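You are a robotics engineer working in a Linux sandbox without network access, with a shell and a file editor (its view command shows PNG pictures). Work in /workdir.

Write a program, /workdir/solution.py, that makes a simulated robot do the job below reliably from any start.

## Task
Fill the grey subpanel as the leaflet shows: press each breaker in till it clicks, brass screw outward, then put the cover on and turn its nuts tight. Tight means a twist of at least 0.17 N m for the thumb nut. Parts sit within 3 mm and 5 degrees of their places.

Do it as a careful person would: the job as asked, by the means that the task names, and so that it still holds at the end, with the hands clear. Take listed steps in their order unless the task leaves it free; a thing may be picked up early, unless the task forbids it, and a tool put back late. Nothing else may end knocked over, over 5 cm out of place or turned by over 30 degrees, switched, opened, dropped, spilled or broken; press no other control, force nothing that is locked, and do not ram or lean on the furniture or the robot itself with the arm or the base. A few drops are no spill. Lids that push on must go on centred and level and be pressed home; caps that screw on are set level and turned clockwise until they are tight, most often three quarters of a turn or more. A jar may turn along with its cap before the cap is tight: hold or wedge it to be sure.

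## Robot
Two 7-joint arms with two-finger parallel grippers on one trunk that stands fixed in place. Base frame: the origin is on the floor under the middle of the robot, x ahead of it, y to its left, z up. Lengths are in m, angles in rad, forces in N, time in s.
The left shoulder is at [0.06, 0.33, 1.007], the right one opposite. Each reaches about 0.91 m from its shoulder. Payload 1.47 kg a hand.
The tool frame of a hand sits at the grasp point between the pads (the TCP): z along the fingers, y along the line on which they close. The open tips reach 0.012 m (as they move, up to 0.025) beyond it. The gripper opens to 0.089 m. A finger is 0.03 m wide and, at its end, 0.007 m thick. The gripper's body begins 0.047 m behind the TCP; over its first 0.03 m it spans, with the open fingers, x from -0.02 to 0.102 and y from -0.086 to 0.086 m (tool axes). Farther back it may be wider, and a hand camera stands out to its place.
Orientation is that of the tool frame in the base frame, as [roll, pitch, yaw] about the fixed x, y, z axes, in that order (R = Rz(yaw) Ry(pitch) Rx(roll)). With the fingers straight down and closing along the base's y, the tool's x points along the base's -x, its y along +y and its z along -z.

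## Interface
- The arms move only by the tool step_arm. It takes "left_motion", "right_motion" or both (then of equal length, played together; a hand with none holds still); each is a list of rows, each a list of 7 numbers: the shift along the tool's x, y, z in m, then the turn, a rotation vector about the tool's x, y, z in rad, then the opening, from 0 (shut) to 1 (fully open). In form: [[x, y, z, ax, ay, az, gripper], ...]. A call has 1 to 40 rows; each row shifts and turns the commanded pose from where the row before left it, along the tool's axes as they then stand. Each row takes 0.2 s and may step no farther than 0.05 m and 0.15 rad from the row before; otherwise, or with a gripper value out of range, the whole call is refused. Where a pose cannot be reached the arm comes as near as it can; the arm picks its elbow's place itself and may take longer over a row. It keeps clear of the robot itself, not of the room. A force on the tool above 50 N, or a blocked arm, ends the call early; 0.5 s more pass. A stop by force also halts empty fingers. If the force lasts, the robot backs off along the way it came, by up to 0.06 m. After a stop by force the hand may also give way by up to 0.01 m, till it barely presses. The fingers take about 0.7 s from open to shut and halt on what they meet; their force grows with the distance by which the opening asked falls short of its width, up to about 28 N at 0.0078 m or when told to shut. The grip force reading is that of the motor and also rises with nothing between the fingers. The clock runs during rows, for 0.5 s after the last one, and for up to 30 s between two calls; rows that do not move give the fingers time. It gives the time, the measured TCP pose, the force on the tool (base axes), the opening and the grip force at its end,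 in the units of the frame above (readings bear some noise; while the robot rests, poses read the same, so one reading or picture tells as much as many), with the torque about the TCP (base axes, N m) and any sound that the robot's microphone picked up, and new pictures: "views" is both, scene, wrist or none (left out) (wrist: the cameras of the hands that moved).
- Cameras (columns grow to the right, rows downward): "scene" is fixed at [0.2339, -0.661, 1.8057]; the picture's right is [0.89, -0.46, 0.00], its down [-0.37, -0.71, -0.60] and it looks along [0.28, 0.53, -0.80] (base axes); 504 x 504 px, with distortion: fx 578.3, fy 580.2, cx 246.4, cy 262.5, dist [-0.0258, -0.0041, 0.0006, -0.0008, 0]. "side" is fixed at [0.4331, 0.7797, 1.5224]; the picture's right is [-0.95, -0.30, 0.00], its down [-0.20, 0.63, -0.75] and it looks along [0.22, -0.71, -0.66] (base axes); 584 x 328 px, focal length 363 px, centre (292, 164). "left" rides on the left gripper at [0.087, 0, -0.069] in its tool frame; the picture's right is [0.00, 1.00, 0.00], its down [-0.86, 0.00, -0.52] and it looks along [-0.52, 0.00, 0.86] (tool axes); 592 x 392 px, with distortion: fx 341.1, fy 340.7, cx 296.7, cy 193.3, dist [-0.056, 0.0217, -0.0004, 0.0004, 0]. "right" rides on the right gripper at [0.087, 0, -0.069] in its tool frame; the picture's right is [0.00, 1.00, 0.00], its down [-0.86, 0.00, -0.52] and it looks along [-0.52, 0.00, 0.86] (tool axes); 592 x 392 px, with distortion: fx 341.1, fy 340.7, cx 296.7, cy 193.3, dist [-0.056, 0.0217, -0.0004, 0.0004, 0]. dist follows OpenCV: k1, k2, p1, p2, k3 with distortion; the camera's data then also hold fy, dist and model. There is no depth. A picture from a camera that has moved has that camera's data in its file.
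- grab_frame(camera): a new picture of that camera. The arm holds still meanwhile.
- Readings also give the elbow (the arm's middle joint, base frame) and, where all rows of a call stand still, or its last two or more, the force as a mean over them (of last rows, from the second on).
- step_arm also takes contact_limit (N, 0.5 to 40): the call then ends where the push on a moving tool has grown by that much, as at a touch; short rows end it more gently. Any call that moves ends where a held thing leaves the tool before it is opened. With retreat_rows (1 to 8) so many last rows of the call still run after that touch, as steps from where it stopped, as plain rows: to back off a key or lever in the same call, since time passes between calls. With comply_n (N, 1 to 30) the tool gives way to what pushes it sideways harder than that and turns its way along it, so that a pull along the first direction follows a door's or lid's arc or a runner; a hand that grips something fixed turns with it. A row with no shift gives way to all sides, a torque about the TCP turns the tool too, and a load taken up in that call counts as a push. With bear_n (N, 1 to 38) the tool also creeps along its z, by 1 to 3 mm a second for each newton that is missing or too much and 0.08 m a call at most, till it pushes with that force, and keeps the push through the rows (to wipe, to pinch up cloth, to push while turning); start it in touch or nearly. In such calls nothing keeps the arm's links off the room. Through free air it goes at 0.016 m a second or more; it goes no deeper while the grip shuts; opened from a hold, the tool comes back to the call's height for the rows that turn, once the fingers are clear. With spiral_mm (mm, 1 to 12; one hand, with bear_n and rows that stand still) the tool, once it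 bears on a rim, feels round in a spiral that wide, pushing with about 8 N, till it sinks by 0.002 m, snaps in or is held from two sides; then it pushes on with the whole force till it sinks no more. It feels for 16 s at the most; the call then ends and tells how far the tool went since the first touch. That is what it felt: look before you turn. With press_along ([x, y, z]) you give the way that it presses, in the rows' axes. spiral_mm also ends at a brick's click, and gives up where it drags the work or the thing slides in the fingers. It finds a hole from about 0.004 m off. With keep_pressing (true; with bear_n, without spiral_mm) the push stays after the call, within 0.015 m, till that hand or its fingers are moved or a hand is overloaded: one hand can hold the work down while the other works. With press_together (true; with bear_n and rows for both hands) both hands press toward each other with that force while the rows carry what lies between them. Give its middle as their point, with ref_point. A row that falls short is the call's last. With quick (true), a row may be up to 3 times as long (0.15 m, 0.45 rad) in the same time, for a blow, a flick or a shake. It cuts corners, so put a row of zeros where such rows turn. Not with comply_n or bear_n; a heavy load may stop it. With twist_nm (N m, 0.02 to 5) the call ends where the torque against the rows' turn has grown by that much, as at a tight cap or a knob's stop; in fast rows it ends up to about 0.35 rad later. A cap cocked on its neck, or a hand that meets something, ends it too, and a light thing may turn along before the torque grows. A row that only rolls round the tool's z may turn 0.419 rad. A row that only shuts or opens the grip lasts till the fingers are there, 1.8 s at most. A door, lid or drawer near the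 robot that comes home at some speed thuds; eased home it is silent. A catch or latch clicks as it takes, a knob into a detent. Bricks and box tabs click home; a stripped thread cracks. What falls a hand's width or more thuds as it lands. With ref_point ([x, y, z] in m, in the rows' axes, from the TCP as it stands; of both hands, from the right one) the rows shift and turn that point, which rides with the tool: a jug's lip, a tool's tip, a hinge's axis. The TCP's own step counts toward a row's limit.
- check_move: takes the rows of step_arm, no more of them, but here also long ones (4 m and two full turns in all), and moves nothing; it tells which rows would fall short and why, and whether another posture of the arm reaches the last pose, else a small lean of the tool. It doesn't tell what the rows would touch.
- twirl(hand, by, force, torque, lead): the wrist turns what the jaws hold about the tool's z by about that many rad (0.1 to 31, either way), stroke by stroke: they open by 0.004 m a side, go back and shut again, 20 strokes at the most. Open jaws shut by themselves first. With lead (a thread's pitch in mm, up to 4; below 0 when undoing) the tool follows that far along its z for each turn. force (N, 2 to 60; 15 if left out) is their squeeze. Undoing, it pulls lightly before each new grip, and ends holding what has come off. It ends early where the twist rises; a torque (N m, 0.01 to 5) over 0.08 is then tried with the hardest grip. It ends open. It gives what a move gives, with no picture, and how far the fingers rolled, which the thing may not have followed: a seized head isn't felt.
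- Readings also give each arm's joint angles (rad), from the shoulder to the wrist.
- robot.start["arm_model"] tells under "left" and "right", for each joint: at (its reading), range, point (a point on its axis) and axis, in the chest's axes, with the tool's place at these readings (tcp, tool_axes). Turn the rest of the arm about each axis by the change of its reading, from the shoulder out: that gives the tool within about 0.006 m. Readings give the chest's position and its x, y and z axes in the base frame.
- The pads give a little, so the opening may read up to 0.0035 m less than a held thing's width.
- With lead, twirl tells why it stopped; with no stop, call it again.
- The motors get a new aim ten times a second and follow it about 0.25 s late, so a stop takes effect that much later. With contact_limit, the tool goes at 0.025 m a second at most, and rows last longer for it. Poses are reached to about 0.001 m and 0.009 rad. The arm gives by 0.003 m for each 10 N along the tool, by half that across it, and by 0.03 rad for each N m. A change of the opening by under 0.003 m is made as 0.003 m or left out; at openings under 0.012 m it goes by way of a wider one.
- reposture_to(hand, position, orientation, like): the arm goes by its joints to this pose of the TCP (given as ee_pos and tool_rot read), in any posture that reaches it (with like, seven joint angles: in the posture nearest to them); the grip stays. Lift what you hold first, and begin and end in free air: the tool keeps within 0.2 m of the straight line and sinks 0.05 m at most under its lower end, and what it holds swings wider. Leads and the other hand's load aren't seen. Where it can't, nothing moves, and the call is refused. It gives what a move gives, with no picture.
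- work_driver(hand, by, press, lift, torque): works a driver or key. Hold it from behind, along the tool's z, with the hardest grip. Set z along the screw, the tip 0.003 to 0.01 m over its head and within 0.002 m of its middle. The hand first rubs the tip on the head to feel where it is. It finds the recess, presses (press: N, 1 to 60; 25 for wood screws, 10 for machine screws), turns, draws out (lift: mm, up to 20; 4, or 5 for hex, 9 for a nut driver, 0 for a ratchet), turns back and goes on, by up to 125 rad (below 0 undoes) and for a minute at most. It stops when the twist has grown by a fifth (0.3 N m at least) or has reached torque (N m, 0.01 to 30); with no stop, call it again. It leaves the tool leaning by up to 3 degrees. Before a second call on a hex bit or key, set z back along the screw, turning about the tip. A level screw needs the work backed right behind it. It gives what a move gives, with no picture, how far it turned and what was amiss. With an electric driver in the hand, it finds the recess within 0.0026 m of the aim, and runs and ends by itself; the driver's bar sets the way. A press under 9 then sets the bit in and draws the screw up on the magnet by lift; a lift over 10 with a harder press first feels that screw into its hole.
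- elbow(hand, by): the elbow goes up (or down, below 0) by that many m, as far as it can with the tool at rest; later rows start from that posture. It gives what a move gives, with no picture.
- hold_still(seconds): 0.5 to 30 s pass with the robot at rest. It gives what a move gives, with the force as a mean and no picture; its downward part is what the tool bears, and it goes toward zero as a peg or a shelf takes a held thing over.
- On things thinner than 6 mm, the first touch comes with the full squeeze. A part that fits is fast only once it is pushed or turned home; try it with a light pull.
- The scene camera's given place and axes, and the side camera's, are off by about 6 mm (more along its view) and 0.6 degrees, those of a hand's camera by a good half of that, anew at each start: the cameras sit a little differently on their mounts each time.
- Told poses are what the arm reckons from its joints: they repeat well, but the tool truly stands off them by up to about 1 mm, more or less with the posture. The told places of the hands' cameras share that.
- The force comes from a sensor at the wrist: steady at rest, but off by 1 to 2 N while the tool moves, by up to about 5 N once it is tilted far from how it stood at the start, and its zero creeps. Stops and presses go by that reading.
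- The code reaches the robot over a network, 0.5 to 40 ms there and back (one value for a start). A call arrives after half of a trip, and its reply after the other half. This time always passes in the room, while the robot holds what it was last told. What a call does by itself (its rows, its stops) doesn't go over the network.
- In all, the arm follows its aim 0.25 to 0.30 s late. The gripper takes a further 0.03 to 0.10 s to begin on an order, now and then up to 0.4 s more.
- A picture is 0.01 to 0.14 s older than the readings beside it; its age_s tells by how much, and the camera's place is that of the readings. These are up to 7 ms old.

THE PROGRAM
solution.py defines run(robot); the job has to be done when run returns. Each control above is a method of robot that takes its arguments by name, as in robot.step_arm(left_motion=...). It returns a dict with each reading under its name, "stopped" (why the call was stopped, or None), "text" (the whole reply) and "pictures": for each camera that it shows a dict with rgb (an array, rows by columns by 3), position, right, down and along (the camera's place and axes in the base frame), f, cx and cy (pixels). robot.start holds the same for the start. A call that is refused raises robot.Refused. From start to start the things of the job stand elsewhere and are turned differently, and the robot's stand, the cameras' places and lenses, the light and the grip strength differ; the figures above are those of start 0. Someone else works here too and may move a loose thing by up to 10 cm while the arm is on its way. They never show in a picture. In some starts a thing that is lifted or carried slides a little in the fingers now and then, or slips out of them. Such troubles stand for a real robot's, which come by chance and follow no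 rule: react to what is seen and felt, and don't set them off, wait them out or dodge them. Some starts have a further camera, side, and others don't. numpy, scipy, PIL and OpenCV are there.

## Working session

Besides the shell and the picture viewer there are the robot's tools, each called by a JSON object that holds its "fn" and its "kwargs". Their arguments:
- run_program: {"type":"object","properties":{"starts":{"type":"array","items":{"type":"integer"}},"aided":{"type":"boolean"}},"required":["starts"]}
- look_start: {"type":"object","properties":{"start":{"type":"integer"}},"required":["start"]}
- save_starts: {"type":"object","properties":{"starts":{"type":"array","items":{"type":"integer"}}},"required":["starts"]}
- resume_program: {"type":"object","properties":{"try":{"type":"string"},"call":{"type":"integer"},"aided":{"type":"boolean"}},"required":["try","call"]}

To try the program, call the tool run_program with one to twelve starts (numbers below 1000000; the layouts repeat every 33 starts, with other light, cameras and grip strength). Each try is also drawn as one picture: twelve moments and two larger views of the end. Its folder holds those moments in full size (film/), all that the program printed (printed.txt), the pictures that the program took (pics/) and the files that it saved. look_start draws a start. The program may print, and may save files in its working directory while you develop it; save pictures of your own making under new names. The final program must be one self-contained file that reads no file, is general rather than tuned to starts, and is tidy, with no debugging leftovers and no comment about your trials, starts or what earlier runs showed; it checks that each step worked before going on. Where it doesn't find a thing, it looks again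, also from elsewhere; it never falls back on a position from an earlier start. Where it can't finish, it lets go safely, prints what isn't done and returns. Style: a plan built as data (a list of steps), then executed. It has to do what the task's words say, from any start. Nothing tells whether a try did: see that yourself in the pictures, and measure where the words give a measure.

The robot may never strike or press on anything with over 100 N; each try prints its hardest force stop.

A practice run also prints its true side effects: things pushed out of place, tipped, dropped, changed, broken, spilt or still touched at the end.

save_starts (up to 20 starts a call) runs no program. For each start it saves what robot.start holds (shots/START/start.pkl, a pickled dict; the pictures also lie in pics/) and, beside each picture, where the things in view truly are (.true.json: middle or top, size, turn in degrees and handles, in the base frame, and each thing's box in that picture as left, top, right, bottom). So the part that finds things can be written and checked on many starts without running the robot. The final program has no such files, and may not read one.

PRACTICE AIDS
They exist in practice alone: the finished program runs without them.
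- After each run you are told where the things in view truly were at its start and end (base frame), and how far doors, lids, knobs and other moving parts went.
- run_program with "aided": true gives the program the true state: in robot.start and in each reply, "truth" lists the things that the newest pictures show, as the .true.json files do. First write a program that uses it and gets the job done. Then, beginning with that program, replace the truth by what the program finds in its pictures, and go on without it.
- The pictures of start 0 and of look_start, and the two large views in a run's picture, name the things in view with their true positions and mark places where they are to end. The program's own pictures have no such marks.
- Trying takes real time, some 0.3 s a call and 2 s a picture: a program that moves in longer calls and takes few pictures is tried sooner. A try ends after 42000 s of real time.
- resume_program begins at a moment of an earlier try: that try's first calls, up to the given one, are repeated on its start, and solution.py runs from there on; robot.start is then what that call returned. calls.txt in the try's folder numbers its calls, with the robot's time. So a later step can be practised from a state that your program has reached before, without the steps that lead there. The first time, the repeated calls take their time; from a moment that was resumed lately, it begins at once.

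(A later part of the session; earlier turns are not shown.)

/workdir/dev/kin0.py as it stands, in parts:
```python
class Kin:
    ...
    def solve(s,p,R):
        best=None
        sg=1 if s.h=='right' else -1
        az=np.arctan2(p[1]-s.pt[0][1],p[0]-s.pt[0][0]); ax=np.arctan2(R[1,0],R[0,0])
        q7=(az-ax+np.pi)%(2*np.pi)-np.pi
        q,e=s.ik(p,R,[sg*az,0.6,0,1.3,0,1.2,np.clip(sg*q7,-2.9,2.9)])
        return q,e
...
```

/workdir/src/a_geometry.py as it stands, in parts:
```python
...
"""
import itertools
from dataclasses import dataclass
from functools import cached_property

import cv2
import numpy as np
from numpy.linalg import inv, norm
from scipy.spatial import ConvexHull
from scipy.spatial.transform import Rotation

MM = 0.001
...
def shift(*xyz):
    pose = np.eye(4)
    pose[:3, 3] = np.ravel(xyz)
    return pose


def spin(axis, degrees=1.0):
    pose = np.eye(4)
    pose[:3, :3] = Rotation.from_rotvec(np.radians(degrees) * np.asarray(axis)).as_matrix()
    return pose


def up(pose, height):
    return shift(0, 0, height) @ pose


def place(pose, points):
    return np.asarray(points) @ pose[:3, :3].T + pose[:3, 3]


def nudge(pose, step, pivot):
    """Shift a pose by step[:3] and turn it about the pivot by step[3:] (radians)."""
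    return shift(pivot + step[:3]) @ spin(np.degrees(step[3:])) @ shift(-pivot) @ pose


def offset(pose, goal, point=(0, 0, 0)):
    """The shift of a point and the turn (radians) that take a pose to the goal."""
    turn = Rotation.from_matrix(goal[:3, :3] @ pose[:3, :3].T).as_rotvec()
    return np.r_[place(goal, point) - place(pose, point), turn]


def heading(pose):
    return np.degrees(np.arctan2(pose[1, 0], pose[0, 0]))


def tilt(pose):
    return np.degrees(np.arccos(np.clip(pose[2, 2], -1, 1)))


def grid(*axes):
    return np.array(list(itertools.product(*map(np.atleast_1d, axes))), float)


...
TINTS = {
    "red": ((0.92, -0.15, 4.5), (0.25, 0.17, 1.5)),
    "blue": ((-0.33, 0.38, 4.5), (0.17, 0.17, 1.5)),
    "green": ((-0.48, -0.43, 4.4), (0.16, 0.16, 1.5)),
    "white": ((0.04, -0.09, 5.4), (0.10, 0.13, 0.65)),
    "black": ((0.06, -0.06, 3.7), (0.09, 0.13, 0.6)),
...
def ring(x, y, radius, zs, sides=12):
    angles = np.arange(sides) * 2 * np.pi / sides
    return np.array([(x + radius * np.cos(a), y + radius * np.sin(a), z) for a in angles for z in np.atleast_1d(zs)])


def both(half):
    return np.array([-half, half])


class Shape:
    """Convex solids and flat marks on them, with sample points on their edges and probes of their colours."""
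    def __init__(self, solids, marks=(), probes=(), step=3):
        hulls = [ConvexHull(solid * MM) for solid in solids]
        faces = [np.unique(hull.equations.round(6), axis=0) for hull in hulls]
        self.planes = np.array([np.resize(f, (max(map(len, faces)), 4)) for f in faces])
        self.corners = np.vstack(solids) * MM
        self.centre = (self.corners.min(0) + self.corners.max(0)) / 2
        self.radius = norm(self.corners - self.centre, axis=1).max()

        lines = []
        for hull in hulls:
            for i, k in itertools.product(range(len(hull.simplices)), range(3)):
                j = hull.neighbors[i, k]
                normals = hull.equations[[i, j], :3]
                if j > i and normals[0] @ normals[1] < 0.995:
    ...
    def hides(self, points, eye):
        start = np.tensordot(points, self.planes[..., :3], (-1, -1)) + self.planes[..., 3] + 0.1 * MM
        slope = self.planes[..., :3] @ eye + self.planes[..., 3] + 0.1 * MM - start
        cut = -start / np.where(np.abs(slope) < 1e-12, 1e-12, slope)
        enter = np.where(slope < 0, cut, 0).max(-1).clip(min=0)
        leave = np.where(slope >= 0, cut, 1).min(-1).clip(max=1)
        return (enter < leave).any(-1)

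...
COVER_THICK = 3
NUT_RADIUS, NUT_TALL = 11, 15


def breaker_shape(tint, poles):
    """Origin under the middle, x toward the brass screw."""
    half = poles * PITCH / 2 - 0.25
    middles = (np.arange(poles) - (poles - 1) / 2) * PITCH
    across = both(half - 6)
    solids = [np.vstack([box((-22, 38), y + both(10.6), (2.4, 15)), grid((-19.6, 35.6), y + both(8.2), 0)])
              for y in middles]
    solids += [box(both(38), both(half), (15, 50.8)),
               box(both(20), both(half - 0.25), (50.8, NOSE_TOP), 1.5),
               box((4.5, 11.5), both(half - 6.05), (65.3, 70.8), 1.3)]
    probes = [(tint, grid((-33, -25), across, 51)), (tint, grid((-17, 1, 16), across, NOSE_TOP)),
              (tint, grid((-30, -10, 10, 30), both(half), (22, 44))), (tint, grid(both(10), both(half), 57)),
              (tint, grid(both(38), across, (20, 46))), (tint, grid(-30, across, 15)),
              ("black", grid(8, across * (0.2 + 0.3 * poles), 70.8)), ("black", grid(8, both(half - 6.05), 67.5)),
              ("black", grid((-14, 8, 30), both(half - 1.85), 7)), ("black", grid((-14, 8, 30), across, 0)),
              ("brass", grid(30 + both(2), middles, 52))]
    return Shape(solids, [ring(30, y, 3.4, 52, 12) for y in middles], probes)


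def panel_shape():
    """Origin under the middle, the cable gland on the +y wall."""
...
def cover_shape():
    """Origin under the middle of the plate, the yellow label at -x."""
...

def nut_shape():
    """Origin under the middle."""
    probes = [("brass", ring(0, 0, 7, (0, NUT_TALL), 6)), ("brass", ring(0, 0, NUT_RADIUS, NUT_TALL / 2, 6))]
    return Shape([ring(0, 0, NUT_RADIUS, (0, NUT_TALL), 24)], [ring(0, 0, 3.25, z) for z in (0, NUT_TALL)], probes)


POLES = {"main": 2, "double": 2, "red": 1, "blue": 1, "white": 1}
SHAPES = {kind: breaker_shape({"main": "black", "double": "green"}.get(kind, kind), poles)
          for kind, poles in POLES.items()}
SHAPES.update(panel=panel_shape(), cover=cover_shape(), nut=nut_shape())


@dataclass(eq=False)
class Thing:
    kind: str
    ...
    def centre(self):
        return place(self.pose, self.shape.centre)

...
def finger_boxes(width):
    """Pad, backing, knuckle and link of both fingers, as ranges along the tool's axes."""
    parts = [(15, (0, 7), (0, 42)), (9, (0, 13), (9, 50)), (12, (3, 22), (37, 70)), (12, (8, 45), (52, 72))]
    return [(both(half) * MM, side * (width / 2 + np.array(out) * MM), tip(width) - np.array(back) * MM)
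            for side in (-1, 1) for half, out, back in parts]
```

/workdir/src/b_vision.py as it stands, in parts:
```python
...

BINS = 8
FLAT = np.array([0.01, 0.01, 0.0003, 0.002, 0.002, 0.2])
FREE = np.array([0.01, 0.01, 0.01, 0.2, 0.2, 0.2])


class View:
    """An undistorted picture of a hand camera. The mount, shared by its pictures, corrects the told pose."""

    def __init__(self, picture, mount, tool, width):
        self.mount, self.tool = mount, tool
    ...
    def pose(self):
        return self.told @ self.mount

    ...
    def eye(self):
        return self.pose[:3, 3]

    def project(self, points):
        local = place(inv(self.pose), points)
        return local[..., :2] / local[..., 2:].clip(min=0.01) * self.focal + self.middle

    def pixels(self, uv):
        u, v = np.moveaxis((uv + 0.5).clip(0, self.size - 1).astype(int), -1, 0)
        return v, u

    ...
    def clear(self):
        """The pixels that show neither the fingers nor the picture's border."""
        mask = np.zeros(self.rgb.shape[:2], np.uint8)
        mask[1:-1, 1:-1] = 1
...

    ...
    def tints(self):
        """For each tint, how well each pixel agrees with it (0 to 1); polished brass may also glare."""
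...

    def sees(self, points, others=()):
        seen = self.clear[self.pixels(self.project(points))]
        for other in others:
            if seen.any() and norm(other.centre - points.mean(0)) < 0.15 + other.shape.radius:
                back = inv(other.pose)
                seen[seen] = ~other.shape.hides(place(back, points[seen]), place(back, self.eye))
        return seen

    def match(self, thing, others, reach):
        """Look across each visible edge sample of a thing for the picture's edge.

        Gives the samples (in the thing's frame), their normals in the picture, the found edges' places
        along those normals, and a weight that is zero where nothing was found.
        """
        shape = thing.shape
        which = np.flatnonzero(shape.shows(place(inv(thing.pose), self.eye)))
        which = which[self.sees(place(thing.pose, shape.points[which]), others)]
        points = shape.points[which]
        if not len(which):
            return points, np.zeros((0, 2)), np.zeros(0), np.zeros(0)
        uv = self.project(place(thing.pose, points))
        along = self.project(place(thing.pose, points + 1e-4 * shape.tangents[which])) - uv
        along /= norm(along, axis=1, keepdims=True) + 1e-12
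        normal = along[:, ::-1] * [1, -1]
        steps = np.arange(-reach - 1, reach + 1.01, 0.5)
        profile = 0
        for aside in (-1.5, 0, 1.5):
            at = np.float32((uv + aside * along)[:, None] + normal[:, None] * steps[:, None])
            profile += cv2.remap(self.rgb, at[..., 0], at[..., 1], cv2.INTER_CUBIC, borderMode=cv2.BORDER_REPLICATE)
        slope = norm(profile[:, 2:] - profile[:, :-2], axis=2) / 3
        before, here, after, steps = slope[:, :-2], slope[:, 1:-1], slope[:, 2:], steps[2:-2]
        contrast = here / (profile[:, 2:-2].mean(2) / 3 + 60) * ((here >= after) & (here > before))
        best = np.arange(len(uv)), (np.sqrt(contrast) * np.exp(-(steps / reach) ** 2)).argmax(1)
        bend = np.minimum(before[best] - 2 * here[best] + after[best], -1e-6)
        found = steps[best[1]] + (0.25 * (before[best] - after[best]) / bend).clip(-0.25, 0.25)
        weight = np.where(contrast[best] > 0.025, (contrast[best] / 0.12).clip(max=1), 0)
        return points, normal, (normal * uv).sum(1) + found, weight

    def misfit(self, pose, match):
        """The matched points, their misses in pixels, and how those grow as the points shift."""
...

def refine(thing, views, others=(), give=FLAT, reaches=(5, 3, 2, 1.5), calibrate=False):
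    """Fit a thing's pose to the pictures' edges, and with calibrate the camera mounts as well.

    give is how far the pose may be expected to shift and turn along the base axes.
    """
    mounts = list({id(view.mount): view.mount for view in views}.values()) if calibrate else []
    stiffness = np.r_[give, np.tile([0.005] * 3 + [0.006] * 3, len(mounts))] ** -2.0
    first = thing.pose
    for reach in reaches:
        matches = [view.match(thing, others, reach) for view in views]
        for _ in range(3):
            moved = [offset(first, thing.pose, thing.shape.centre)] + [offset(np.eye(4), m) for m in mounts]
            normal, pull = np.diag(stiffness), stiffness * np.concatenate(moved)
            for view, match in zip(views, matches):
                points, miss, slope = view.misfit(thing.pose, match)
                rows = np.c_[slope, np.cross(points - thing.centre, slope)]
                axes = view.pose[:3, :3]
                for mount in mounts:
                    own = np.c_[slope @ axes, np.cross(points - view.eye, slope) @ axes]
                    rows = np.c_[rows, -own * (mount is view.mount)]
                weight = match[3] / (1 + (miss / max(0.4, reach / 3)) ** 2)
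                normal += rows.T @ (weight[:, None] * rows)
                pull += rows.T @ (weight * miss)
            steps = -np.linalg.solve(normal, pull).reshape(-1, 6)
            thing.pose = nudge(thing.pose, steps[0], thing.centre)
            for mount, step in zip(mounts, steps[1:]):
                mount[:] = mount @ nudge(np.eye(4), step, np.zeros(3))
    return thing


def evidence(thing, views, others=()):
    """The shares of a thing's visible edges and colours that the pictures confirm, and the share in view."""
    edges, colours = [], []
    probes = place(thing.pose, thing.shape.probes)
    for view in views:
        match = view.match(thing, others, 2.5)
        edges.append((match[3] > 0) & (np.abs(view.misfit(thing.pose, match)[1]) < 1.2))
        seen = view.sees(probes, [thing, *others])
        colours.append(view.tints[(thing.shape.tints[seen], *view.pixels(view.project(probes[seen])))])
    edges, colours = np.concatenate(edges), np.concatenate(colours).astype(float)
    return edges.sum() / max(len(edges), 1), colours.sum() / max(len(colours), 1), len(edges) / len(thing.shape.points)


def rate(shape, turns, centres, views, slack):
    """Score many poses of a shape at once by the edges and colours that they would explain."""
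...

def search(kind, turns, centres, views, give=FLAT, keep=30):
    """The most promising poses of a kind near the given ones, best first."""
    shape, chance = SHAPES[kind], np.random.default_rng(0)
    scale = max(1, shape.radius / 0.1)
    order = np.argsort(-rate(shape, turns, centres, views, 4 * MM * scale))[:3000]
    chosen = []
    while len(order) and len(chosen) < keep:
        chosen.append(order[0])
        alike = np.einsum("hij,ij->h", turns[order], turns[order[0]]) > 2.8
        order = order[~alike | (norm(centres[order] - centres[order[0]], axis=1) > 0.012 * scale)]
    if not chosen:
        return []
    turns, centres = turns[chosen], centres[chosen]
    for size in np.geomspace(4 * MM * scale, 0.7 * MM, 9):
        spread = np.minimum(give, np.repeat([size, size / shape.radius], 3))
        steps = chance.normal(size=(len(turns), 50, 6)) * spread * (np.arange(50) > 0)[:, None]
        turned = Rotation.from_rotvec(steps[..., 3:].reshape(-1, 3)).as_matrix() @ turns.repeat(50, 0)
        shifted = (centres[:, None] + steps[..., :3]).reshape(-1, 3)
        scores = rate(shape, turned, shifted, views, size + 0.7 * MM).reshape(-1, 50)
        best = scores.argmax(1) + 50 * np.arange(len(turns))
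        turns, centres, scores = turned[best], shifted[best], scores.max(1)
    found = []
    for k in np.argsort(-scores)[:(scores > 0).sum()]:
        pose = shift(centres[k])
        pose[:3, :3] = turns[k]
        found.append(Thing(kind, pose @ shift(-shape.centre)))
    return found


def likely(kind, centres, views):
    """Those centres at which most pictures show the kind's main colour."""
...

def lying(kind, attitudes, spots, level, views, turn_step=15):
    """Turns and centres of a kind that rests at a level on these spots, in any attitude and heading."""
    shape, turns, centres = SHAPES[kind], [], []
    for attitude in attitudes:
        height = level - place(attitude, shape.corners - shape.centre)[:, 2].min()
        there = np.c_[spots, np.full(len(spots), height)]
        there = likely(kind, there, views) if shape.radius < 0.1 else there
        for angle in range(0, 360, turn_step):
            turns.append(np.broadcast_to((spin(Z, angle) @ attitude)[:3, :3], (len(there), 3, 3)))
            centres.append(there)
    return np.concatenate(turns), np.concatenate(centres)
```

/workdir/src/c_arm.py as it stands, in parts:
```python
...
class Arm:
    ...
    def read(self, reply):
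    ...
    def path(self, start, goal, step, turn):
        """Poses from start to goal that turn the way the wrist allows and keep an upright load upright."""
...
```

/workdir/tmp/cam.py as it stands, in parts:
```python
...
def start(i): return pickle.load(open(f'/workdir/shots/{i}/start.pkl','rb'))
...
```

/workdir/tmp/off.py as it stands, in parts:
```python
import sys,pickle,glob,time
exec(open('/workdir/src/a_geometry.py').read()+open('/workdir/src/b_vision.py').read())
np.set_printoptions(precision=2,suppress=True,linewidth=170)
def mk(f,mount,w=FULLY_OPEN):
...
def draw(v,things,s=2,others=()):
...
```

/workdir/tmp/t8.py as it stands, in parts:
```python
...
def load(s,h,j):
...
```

View /workdir/tmp/a.png

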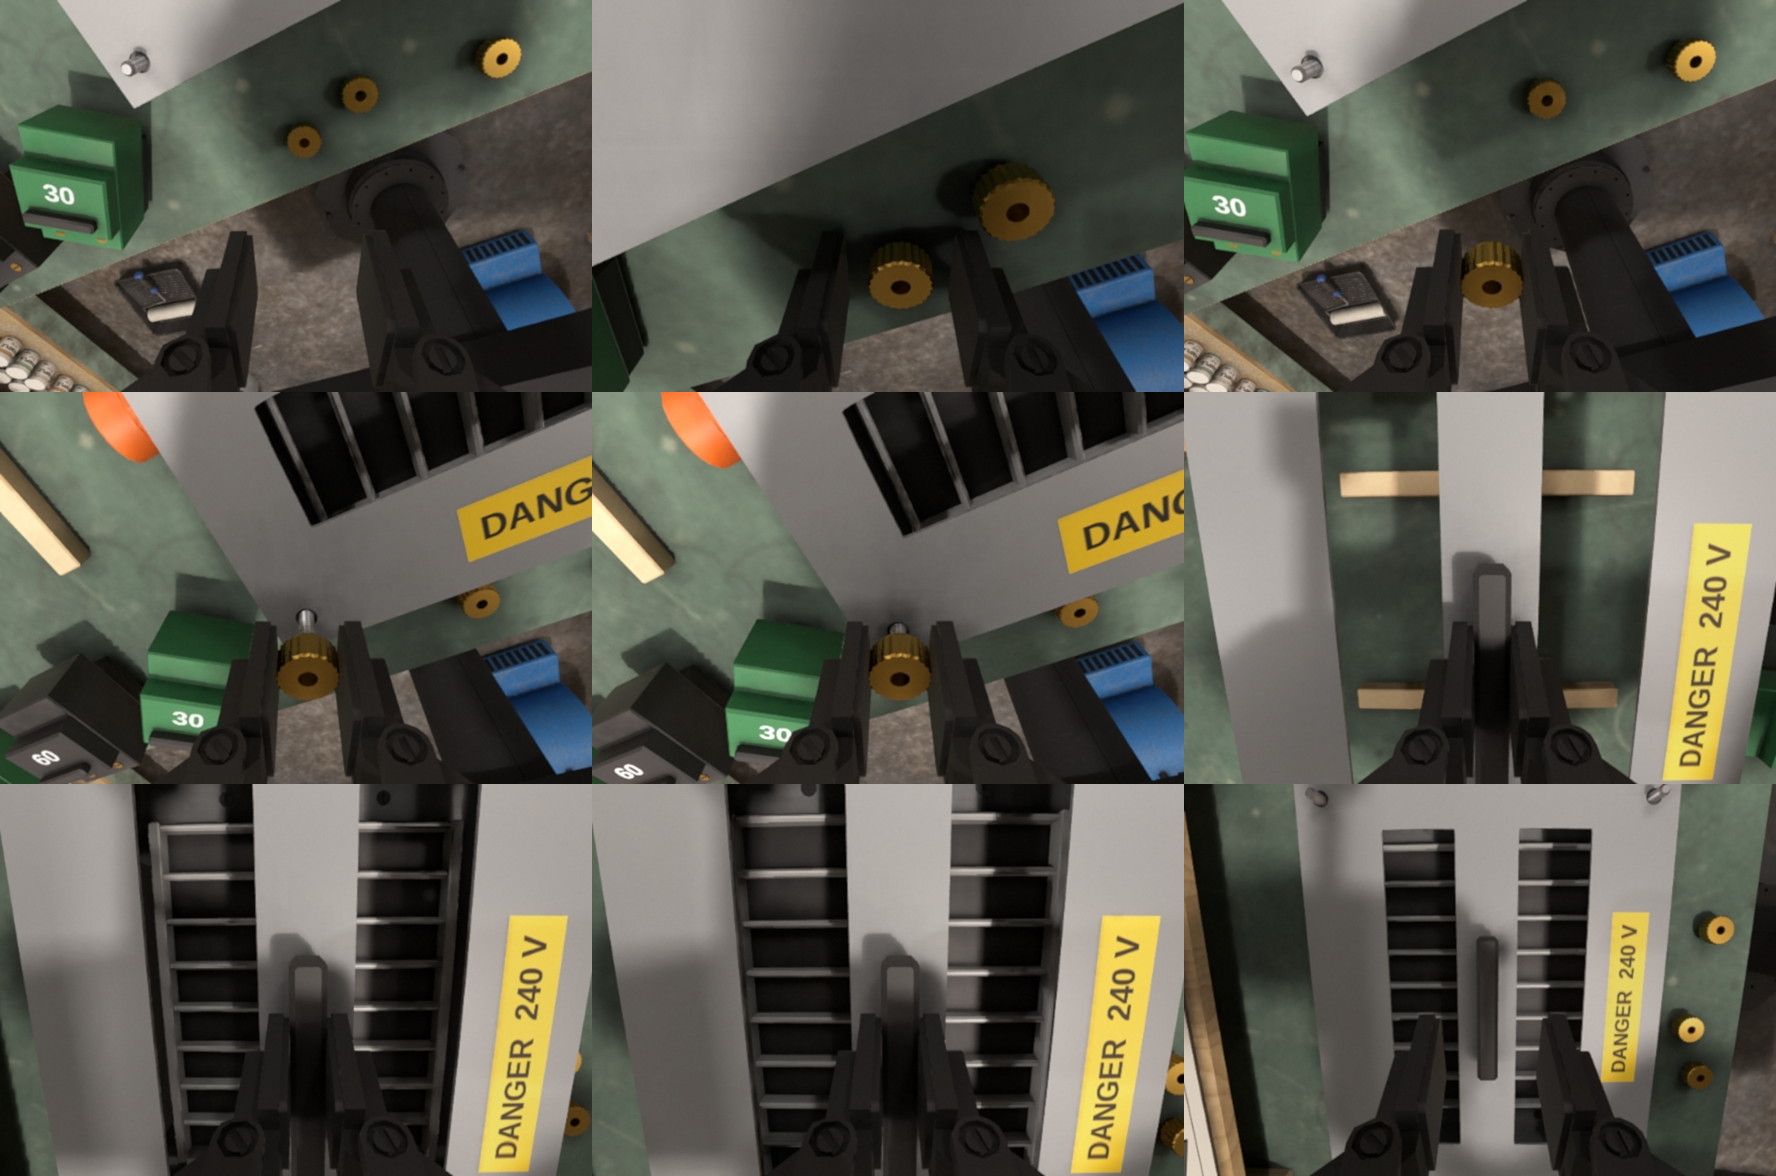

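```bash
cd /workdir; cat tmp/truth.py | head -30; ls shots | tr '\n' ' '; df -h . | tail -1; cat tmp/t3.py; grep -a -m3 -A3 "fall short\|would" runs/019_start200/log.txt | cut -c1-900 | head -12; python - <<'EOF'
import pickle
s=pickle.load(open('/workdir/shots/0/start.pkl','rb')) if __import__('os').path.exists('/workdir/shots/0/start.pkl') else None
if s:
    print(s.keys()); m=s['arm_model']['left']; print(m if len(str(m))<1500 else str(m)[:1500])
EOF
```

```text
import json,glob,pickle
def truth(i):
    out=[]
    for f in glob.glob(f'shots/{i}/pics/*.true.json'):
        for t in json.load(open(f))['things']:
            if not any(o['name']==t['name'] and o.get('centre')==t.get('centre') for o in out): out.append(t)
    return out
if __name__=='__main__':
  for i in range(33):
    T=truth(i)
    s=pickle.load(open(f'shots/{i}/start.pkl','rb'))
    print(i,s['left_ee_pos'],s['right_ee_pos'],s['chest position'],list(s['pictures']), 'z',T[0]['foot_top_z'])
    names=sorted(set(t['name'] for t in T))
    print('   ',{n:sum(t['name']==n for t in T) for n in names})
0 1 10 11 12 13 14 15 16 17 18 19 2 20 21 22 23 24 25 26 27 28 29 3 30 31 32 4 5 6 7 8 9 /dev/vda        252G  2.7G   79G   4% /
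from off import *
cal=pickle.load(open('cal.pkl','rb')); cal2={}
U=np.array([1000,1000,1000,57.3,57.3,57.3])
for s in (201,203,205,209):
    M0,P=cal[s]
    for h in 'lr':
        M=np.eye(4); V=[mk(f'../runs/018_start{s}/{h}{i}.pkl',M) for i in range(2,9)]
        for R in [(10,7,5,3,2,1.5,1.5),(14,12,10,8,7,6,5,4,3,2,1.5),(8,8,8,8,6,6,6,4,4,3,3,2,2,1.5)]:
            M[:]=np.eye(4); p=Thing('panel',P)
            refine(p,V,give=np.array([.02,.02,.02,.002,.002,.1]),reaches=R,calibrate=True)
            print(s,h,p.pose[:3,3]*1000,offset(np.eye(4),p.pose)[3:]*57.3,(offset(np.eye(4),M)*U).round(1),np.array([evidence(p,[v])[0] for v in V]))
{'stopped': None, 'text': 'left hand would fall short: row 2 (row 2: the arm is stretched; short by 0.437 m and 0.0 rad; no clear posture reaches the last pose from here)', 'left hand would fall short': 'row 2 (row 2: the arm is stretched; short by 0.437 m and 0.0 rad; no clear posture reaches the last pose from here)', 'truth': [{'name': 'main breaker', 'centre': [0.595, 0.274, 0.776], 'size': [0.05, 0.076, 0.071], 'yaw': -102.0, 'tilt': 0, 'foot_top_z': [0.74, 0.811]}, {'name': 'red breaker', 'centre': [0.818, -0.293, 0.775], 'size': [0.025, 0.076, 0.071], 'yaw': -84.0, 'tilt': 0, 'foot_top_z': [0.74, 0.811]}, {'name': 'red breaker', 'centre': [0.804, -0.44, 0.775], 'size': [0.025, 0.076, 0.071], 'yaw': -87.0, 'tilt': 0, 'foot_top_z': [0.74, 0.811]}, {'name': 'blue breaker', 'centre': [0.746, -0.205, 0.775], 'size': [0.025, 0.076, 0.071], 'yaw': -78.0, 'tilt': 0, 'foot_top_z': [0.74, 0
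0 0 0.165 [-0.8 -0.9  0.2  0.3 -0.3  0.3] [-0.4  0.1  0.5  0.3] [-0.3  0.   0.4 -0.2] [ 0.6 -0.4 -0.6 -0.2] [-0.4  0.   0.4 -0.2] [-0.2 -0.3  0.3  0.3]
0 1 0.18 [ 1.   0.1 -0.6 -0.2 -0.3 -0.1] [-0.3  0.2  0.4 -0.1] [-0.4  0.5  0.2 -0.1] [-0.3  0.5  0.3 -0.1] [ 0.5  0.  -0.8 -0.1] [-0.9 -0.2  0.1 -0.1]
0 2 0.205 [ 0.8  0.1 -0.4 -0.3 -0.1  0.1] [-0.5 -0.3  0.3  0.1] [ 0.1  0.7 -0.4  0.2] [-0.3 -0.3  0.3  0.1] [-0.3 -0.3  0.3  0.1] [ 0.   0.5 -0.7 -0.5]
--
{'stopped': None, 'text': 'right hand would fall short: row 2 (row 2: the arm is stretched; short by 0.437 m and 0.0 rad; no clear posture reaches the last pose from here)', 'right hand would fall short': 'row 2 (row 2: the arm is stretched; short by 0.437 m and 0.0 rad; no clear posture reaches the last pose from here)', 'truth': [{'name': 'main breaker', 'centre': [0.595, 0.274, 0.776], 'size': [0.05, 0.076, 0.071], 'yaw': -102.0, 'tilt': 0, 'foot_top_z': [0.74, 0.811]}, {'name': 'red breaker', 'centre': [0.818, -0.293, 0.775], 'size': [0.025, 0.076, 0.071], 'yaw': -84.0, 'tilt': 0, 'foot_top_z': [0.74, 0.811]}, {'name': 'red breaker', 'centre': [0.804, -0.44, 0.775], 'size': [0.025, 0.076, 0.071], 'yaw': -87.0, 'tilt': 0, 'foot_top_z': [0.74, 0.811]}, {'name': 'blue breaker', 'centre': [0.746, -0.205, 0.775], 'size': [0.025, 0.076, 0.071], 'yaw': -78.0, 'tilt': 0, 'foot_top_z': [0.74,
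0 0 0.165 [1.5 0.2 0.2 0.  0.1 0.2] [ 0.3 -0.5  0.4  0.2] [-0.8 -0.2  0.3 -0.3] [-0.8  0.   0.2 -0.3] [ 0.7  0.5 -0.9  0.2] [ 0.1 -0.3  0.5  0.2]
0 1 0.18 [-0.1  0.5 -0.5  0.2 -0.5 -0.3] [-0.1  0.5 -0.7  0.1] [-0.6 -0.6  0.7  0.2] [ 0.7 -0.2 -0.8  0.1] [ 0.3 -0.1  0.6 -0.1] [ 0.3 -0.2  0.4 -0.1]
0 2 0.21 [-0.5  0.2 -0.2  0.2 -0.   0. ] [-0.5  0.2 -0.2 -0.1] [ 0.6 -0.3 -0.2  0.1] [-0.5  0.2 -0.3 -0.1] [-0.3  0.2 -0.2 -0.1] [ 0.5 -0.1  1.1 -0. ]
dict_keys(['stopped', 'text', 'clock', 'left_ee_pos', 'left_tool_rot', 'left_wrist_force', 'left_moment', 'left_grip_width', 'left_grasp_force', 'left_joint angles', 'left_elbow', 'right_ee_pos', 'right_tool_rot', 'right_wrist_force', 'right_moment', 'right_grip_width', 'right_grasp_force', 'right_joint angles', 'right_elbow', 'chest position', 'chest axes', 'pictures', 'arm_model'])
{'at': [1.09868, -0.4386, -0.41417, 2.03348, -0.17209, 1.51477, -2.41257], 'range': [[-3.05433, 3.05433], [-2.02458, 2.05949], [-3.05433, 3.05433], [-0.05236, 3.15905], [-3.05433, 3.05433], [-1.65806, 3.10669], [-3.05433, 3.05433]], 'point': [[0.06, 0.33, 0.0], [0.06, 0.33, 0.0], [0.0034, 0.4408, 0.2653], [0.042, 0.4117, 0.2857], [0.3089, 0.1908, 0.3427], [0.3089, 0.1908, 0.3427], [0.3656, 0.1401, 0.2457]], 'axis': [[0.0, 0.0, -1.0], [0.8906, 0.4547, 0.0], [0.1931, -0.3783, -0.9053], [0.6496, 0.7408, -0.1709], [-0.7442, 0.6656, 0.0562], [0.6667, 0.7454, 0.0], [0.0001, -0.0001, 1.0]], 'slides': [False, False, False, False, False, False, False], 'tcp': [0.3656, 0.1401, 0.0959], 'tool_axes': [[-1.0, 0.0007, 0.0001], [0.0007, 1.0, 0.0001], [-0.0001, 0.0001, -1.0]]}
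```

```bash
cd /workdir; python - <<'EOF'
s=open('src/a_geometry.py').read()
s=s.replace("import itertools\nfrom dataclasses import dataclass\nfrom functools import cached_property\n","import itertools\nfrom collections import Counter\nfrom dataclasses import dataclass\nfrom functools import cache, cached_property\n")
s=s.replace("from scipy.spatial import ConvexHull\n","from scipy.spatial import ConvexHull, Delaunay\n")
s=s.replace('''def place(pose, points):
    return np.asarray(points) @ pose[:3, :3].T + pose[:3, 3]
''','''def place(pose, points):
    """Points of a frame as seen from outside; a stack of poses gives a stack of them."""
    if pose.ndim > 2:
        return points @ pose[:, :3, :3].transpose(0, 2, 1) + pose[:, None, :3, 3]
    return np.asarray(points) @ pose[:3, :3].T + pose[:3, 3]
''')
s=s.replace('''def heading(pose):
    return np.degrees(np.arctan2(pose[1, 0], pose[0, 0]))


def tilt(pose):
    return np.degrees(np.arccos(np.clip(pose[2, 2], -1, 1)))
''','''def close(pose, goal, distance, degrees, point=(0, 0, 0)):
    miss = offset(pose, goal, point)
    return norm(miss[:3]) < distance and norm(miss[3:]) < np.radians(degrees)


def tilt(poses):
    """The angle between the z axis and straight up."""
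    return np.degrees(np.arccos(np.clip(poses[..., 2, 2], -1, 1)))
''')
s=s.replace('''        self.corners = np.vstack(solids) * MM
''','''        self.solids = [solid * MM for solid in solids]
        self.corners = np.vstack(self.solids)
''')
old=s[s.index('def nut_shape():'):s.index('POLES = {')]
s=s.replace(old,'''def nut_shape():
    """Origin under the middle; a knurled wheel on a collar."""
    probes = [("brass", ring(0, 0, 7.5, (4.6, 15), 6)), ("brass", ring(0, 0, 10.4, 10, 6))]
    return Shape([ring(0, 0, 10.4, (4.6, 15), 24), ring(0, 0, 6.5, (0, 4.6))], [ring(0, 0, 3, 15)], probes)


''')
s=s.replace("NUT_RADIUS, NUT_TALL = 11, 15\n","")
s=s.replace('''(tint, grid(both(38), across, (20, 46))), (tint, grid(-30, across, 15)),''','''(tint, grid(both(38), across, (20, 46))), (tint, grid(-30, across, 15)),
              (tint, grid(-30 + both(2), middles, 51)),''')
s=s.replace('''SHAPES.update(panel=panel_shape(), cover=cover_shape(), nut=nut_shape())
''','''SHAPES.update(panel=panel_shape(), cover=cover_shape(), nut=nut_shape())
UPRIGHT = np.eye(4)
TOPPLED = {kind: [spin(X, 90), spin(X, -90), spin(Y, 90), spin(Y, -90)] for kind in POLES}
TOPPLED.update(nut=[spin(X, 90), spin(X, 180)], cover=[])
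''')
s+='''

@cache
def hand_points(millimetres):
    """Points on the finger tips, and on the rest of the hand with its camera and wrist, at an opening."""
    def skin(boxes, step):
        clouds = [grid(*(np.linspace(a, b, int(abs(b - a) / step) + 2) for a, b in ranges)) for ranges in boxes]
        return np.vstack([c[((c == c.min(0)) | (c == c.max(0))).any(1)] for c in clouds])

    boxes = finger_boxes(millimetres * MM)
    body = skin([((-0.02, 0.102), both(0.086), (-0.047, -0.077))], 0.014)
    wrist = ring(0, 0, 55, np.arange(-260, -76, 26), 18) * MM
    return skin(boxes[0:2] + boxes[4:6], 0.004), np.vstack([skin(boxes[2:4] + boxes[6:8], 0.01), body, wrist])
'''
open('src/a_geometry.py','w').write(s)

s=open('src/b_vision.py').read()
s=s.replace('''BINS = 8
FLAT = np.array([0.01, 0.01, 0.0003, 0.002, 0.002, 0.2])
FREE = np.array([0.01, 0.01, 0.01, 0.2, 0.2, 0.2])
''','''BINS = 8

# How far a pose may be expected to shift (m) and turn (rad) in a fit, axis by axis.
FLAT = np.array([0.01, 0.01, 0.0004, 0.002, 0.002, 0.2])
LEVEL = np.array([0.01, 0.01, 0.01, 0.002, 0.002, 0.2])
FREE = np.array([0.01, 0.01, 0.01, 0.2, 0.2, 0.2])
FIXED = np.array([0.001, 0.001, 0.0005, 0.002, 0.002, 0.004])
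GRIPPED = np.array([0.01, 0.0006, 0.01, 0.004, 0.2, 0.004])
''')
old=s[s.index('def refine('):s.index('def evidence(')]
s=s.replace(old,'''def refine(thing, views, others=(), give=FLAT, axes=np.eye(3), reaches=(5, 3, 2, 1.5), riders=(), mounts=()):
    """Fit a thing's pose to the pictures' edges, along with what rides on it and the given camera mounts."""
    stiffness = np.diag(np.r_[give, np.tile([0.005] * 3 + [0.006] * 3, len(mounts))] ** -2.0)
    frame = np.kron(np.eye(2), axes)
    stiffness[:6, :6] = frame @ stiffness[:6, :6] @ frame.T
    first, group = thing.pose, [thing, *riders]
    for reach in reaches:
        matches = [(part, view, view.match(part, [*group, *others], reach)) for part in group for view in views]
        for _ in range(3):
            moved = [offset(first, thing.pose, thing.shape.centre)] + [offset(np.eye(4), m) for m in mounts]
            normal, pull, pivot = stiffness.copy(), stiffness @ np.concatenate(moved), thing.centre
            for part, view, match in matches:
                points, miss, slope = view.misfit(part.pose, match)
                rows = np.c_[slope, np.cross(points - pivot, slope)]
                for mount in mounts:
                    own = np.c_[slope @ view.pose[:3, :3], np.cross(points - view.eye, slope) @ view.pose[:3, :3]]
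                    rows = np.c_[rows, -own * (mount is view.mount)]
                weight = match[3] / (1 + (miss / max(0.4, reach / 3)) ** 2)
                normal += rows.T @ (weight[:, None] * rows)
                pull += rows.T @ (weight * miss)
            steps = -np.linalg.solve(normal, pull).reshape(-1, 6)
            for part in group:
                part.pose = nudge(part.pose, steps[0], pivot)
            for mount, step in zip(mounts, steps[1:]):
                mount[:] = mount @ nudge(np.eye(4), step, np.zeros(3))
    return thing


''')
s=s.replace("        which = which[self.sees(place(thing.pose, shape.points[which]), others)]\n","        which = which[self.sees(place(thing.pose, shape.points[which]), [o for o in others if o is not thing])]\n")
old=s[s.index("    def sees(self"):s.index("    def match(self")]
s=s.replace(old,'''    def sees(self, points, others=()):
        seen = self.clear[self.pixels(self.project(points))]
        rays = points - self.eye
        for other in others:
            middle = other.centre - self.eye
            along = (rays @ middle / (rays ** 2).sum(1)).clip(0, 1)
            near = seen & (norm(rays * along[:, None] - middle, axis=1) < other.shape.radius)
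            if near.any():
                back = inv(other.pose)
                seen[near] = ~other.shape.hides(place(back, points[near]), place(back, self.eye))
        return seen

''')
s=s.replace("def search(kind, turns, centres, views, give=FLAT, keep=30):","def search(kind, turns, centres, views, give=FLAT, axes=np.eye(3), keep=30):")
s=s.replace('''        steps = chance.normal(size=(len(turns), 50, 6)) * spread * (np.arange(50) > 0)[:, None]
''','''        steps = chance.normal(size=(len(turns), 50, 6)) * spread * (np.arange(50) > 0)[:, None]
        steps = steps @ np.kron(np.eye(2), axes.T)
''')
old=s[s.index('def lying('):]
s=s.replace(old,'''def lying(kind, attitudes, spots, level, views):
    """Turns and centres of a kind that rests at a level on these spots, in these attitudes and any heading."""
    shape, turns, centres = SHAPES[kind], [], []
    for attitude in attitudes:
        height = level - place(attitude, shape.corners - shape.centre)[:, 2].min()
        there = np.c_[spots, np.full(len(spots), height)]
        there = likely(kind, there, views) if shape.radius < 0.1 else there
        for angle in range(0, 360, 15 if shape.radius < 0.1 else 10):
            turns.append(np.broadcast_to((spin(Z, angle) @ attitude)[:3, :3], (len(there), 3, 3)))
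            centres.append(there)
    return np.concatenate(turns), np.concatenate(centres)


def around(thing, give, axes=np.eye(3), count=1500):
    """Turns and centres scattered about a thing's pose, beginning with that pose."""
    steps = np.random.default_rng(0).normal(size=(count, 6)) * give * (np.arange(count) > 0)[:, None]
    steps = steps @ np.kron(np.eye(2), axes.T)
    return Rotation.from_rotvec(steps[:, 3:]).as_matrix() @ thing.pose[:3, :3], thing.centre + steps[:, :3]
''')
open('src/b_vision.py','w').write(s)
EOF
cd tmp; cat > t13.py <<'EOF'
from off import *
# evidence statistics of true poses, flipped twins and shifted poses
cal=pickle.load(open('cal.pkl','rb'))
KIND={'main breaker':'main','double breaker':'double','red breaker':'red','blue breaker':'blue','white breaker':'white','thumb nut':'nut','panel cover':'cover'}
import collections; R=collections.defaultdict(list)
for s in range(200,210):
    M0,P=cal[s]; V=[]
    for h in 'lr':
        M=np.eye(4); W=[mk(f'../runs/018_start{s}/{h}{i}.pkl',M) for i in range(9)]
        p=Thing('panel',P); t0=time.time(); refine(p,W[2:],give=np.array([.02,.02,.02,.002,.002,.1]),reaches=(14,12,10,8,7,6,5,4,3,2,1.5),mounts=[M]); V+=W[:4]; M0[h]=M
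    T={}
    for v in V:
        for u in v.truth or []: T[(u['name'],*u['centre'])]=u
    things=[Thing(KIND[u['name']],shift(*u['centre'][:2],0.754 if 'cover' in u['name'] else 0.74)@spin(Z,u['yaw']-90 if 'breaker' in u['name'] else 0)) for u in T.values()]+[p]
    for t in things[:-1]:
        O=[o for o in things if o is not t]; refine(t,V,O); e=evidence(t,V,O); r=rate(t.shape,t.pose[None,:3,:3],t.centre[None],V,0.001)[0]
        q=refine(Thing(t.kind,t.pose@spin(Z,180)),V,O); e2=evidence(q,V,O); r2=rate(t.shape,q.pose[None,:3,:3],q.centre[None],V,0.001)[0]
        one=[evidence(t,[v],O) for v in V]; one=np.array([o for o in one if o[2]>0.15])
        R[t.kind].append([*e,e[0]-e2[0],e[1]-e2[1],r-r2,*one.min(0)[:2]])
    pickle.dump(([(t.kind,t.pose) for t in things],M0),open(f'w{s}.pkl','wb'))
for k,v in R.items(): v=np.array(v); print(k,len(v),'\n min',v.min(0),'\n med',np.median(v,0))
EOF
time python t13.py
```

```text
main 10 
 min [ 0.73  0.56  0.81  0.1   0.15 41.32  0.68  0.3 ] 
 med [ 0.8   0.76  1.06  0.13  0.18 68.5   0.75  0.62]
red 40 
 min [ 0.77  0.47  0.97  0.04  0.07 21.15  0.63  0.25] 
 med [ 0.85  0.74  1.58  0.07  0.13 44.15  0.8   0.67]
blue 40 
 min [ 0.71  0.6   0.59  0.02  0.09 25.36  0.56  0.43] 
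 med [ 0.83  0.78  1.69  0.07  0.16 47.21  0.79  0.73]
white 20 
 min [ 0.71  0.75  0.93 -0.    0.05 20.11  0.66  0.63] 
 med [ 0.83  0.85  1.41  0.07  0.12 36.78  0.77  0.79]
double 20 
 min [ 0.77  0.63  0.85  0.11  0.14 54.71  0.66  0.41] 
 med [ 0.84  0.71  1.29  0.15  0.21 83.52  0.8   0.57]
cover 10 
 min [ 0.82  0.84  2.17  0.04  0.14 54.93  0.77  0.74] 
 med [ 0.83  0.85  2.18  0.04  0.16 74.11  0.83  0.78]
nut 20 
 min [ 0.65  0.52  0.59 -0.03 -0.02 -9.62  0.38  0.07] 
 med [ 0.89  0.75  1.15 -0.    0.    2.04  0.8   0.69]
real	1m23.947s
user	2m7.046s
sys	0m0.823s
```

```bash
cd /workdir/tmp; cat > t14.py <<'EOF'
from off import *
import collections
names=list(TINTS); ALL=collections.defaultdict(list)
for s in range(200,210):
    T,M=pickle.load(open(f'w{s}.pkl','rb')); T=[Thing(*t) for t in T]
    for h in 'lr':
        C=collections.defaultdict(list)
        for i in range(9):
            v=mk(f'../runs/018_start{s}/{h}{i}.pkl',M[h])
            for t in T:
                P=place(t.pose,t.shape.probes); k=v.sees(P,T); c=v.rgb[v.pixels(v.project(P[k]))]; L=np.log(c+8)
                for ti,l,cc in zip(t.shape.tints[k],L,c):
                    n=names[ti]+('N' if t.kind=='nut' else 'L' if t.kind=='cover' and names[ti]=='brass' else ''); C[n].append([l[0]-l[1],l[2]-l[1],np.log(cc.mean()+8)]); ALL[n].append(C[n][-1])
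        print(s,h,*['%s %s'%(n,np.median(C[n],0)) for n in('grey','red' if h=='r' else 'green','brassN') if C[n]])
for n,c in ALL.items(): print(n,len(c),np.percentile(c,[5,25,50,75,95],axis=0).T.round(2).tolist())
EOF
python t14.py
```

```text
200 l grey [-0.01 -0.04  5.28] green [-0.41 -0.34  4.61] brassN [ 0.12 -0.73  4.83]
200 r grey [ 0.05 -0.09  5.07] red [ 0.82 -0.15  4.59] brassN [ 0.22 -0.78  5.  ]
201 l grey [-0.    0.01  5.36] green [-0.41 -0.31  4.47] brassN [ 0.19 -0.67  4.83]
201 r grey [-0.02  0.03  5.32] red [ 0.71 -0.05  4.69] brassN [ 0.   -0.33  5.4 ]
202 l grey [ 0.07 -0.12  5.07] green [-0.35 -0.44  4.42] brassN [ 0.26 -0.85  4.46]
202 r grey [ 0.03 -0.1   5.  ] red [ 0.81 -0.15  4.38] brassN [ 0.13 -0.59  5.09]
203 l grey [ 0.02 -0.02  5.43] green [-0.39 -0.36  4.46] brassN [ 0.15 -0.69  4.94]
203 r grey [ 0.04 -0.04  5.38] red [ 0.79 -0.14  4.63] brassN [ 0.04 -0.4   5.2 ]
204 l grey [0.01 0.   5.37] green [-0.38 -0.3   4.53] brassN [ 0.18 -0.73  4.56]
204 r grey [-0.04  0.05  5.33] red [ 0.72 -0.02  4.67] brassN [ 0.04 -0.5   5.27]
205 l grey [ 0.03 -0.09  5.24] green [-0.34 -0.4   4.29] brassN [ 0.25 -0.86  4.32]
205 r grey [ 0.04 -0.09  5.34] red [ 0.79 -0.16  4.58] brassN [ 0.03 -0.28  5.38]
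206 l grey [ 0.05 -0.05  5.15] green [-0.37 -0.38  4.37] brassN [ 0.23 -0.74  4.64]
206 r grey [ 0.05 -0.06  5.  ] red [ 0.85 -0.13  4.37] brassN [ 0.23 -0.75  5.  ]
207 l grey [0.01 0.01 5.28] green [-0.39 -0.31  4.29] brassN [ 0.19 -0.71  4.57]
207 r grey [ 0.02 -0.04  5.03] red [ 0.8  -0.13  4.22] brassN [ 0.05 -0.33  5.11]
208 l grey [ 0.05 -0.08  5.18] green [-0.37 -0.41  4.31] brassN [ 0.23 -0.8   4.81]
208 r grey [ 0.02 -0.05  5.14] red [ 0.79 -0.13  4.5 ] brassN [ 0.14 -0.64  5.21]
209 l grey [ 0.   -0.05  5.28] green [-0.41 -0.38  4.47] brassN [ 0.17 -0.7   4.78]
209 r grey [-0.   -0.04  5.32] red [ 0.81 -0.13  4.57] brassN [ 0.02 -0.3   5.38]
black 3981 [[-0.13, 0.01, 0.05, 0.08, 0.38], [-0.22, -0.12, -0.07, -0.03, 0.12], [3.26, 3.83, 4.25, 4.53, 4.78]]
brass 846 [[-0.01, 0.05, 0.16, 0.22, 0.39], [-0.63, -0.55, -0.43, -0.24, -0.01], [4.37, 4.79, 5.06, 5.35, 5.54]]
green 1888 [[-0.59, -0.49, -0.4, -0.31, -0.21], [-0.52, -0.44, -0.37, -0.31, -0.22], [3.75, 4.1, 4.39, 4.77, 5.03]]
grey 1644 [[-0.02, 0.0, 0.02, 0.04, 0.07], [-0.12, -0.08, -0.05, 0.0, 0.02], [4.88, 5.12, 5.24, 5.35, 5.48]]
brassL 517 [[-0.0, 0.0, 0.04, 0.15, 0.23], [-1.42, -1.04, -0.79, -0.55, -0.38], [4.97, 5.21, 5.34, 5.41, 5.46]]
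brassN 1516 [[-0.0, 0.02, 0.16, 0.25, 0.31], [-0.97, -0.81, -0.68, -0.34, -0.0], [3.77, 4.34, 4.91, 5.34, 5.57]]
copper 3338 [[0.17, 0.49, 0.56, 0.6, 0.71], [-0.7, -0.54, -0.49, -0.43, -0.23], [4.34, 4.66, 4.89, 5.09, 5.33]]
red 3411 [[0.38, 0.66, 0.8, 0.91, 1.06], [-0.24, -0.17, -0.13, -0.09, -0.01], [3.85, 4.2, 4.49, 4.8, 5.04]]
blue 4134 [[-0.43, -0.35, -0.29, -0.22, -0.11], [0.13, 0.29, 0.35, 0.4, 0.47], [3.77, 4.16, 4.5, 4.82, 5.06]]
white 1435 [[-0.01, 0.0, 0.04, 0.06, 0.1], [-0.17, -0.13, -0.1, -0.04, 0.0], [4.5, 4.95, 5.25, 5.46, 5.57]]
```

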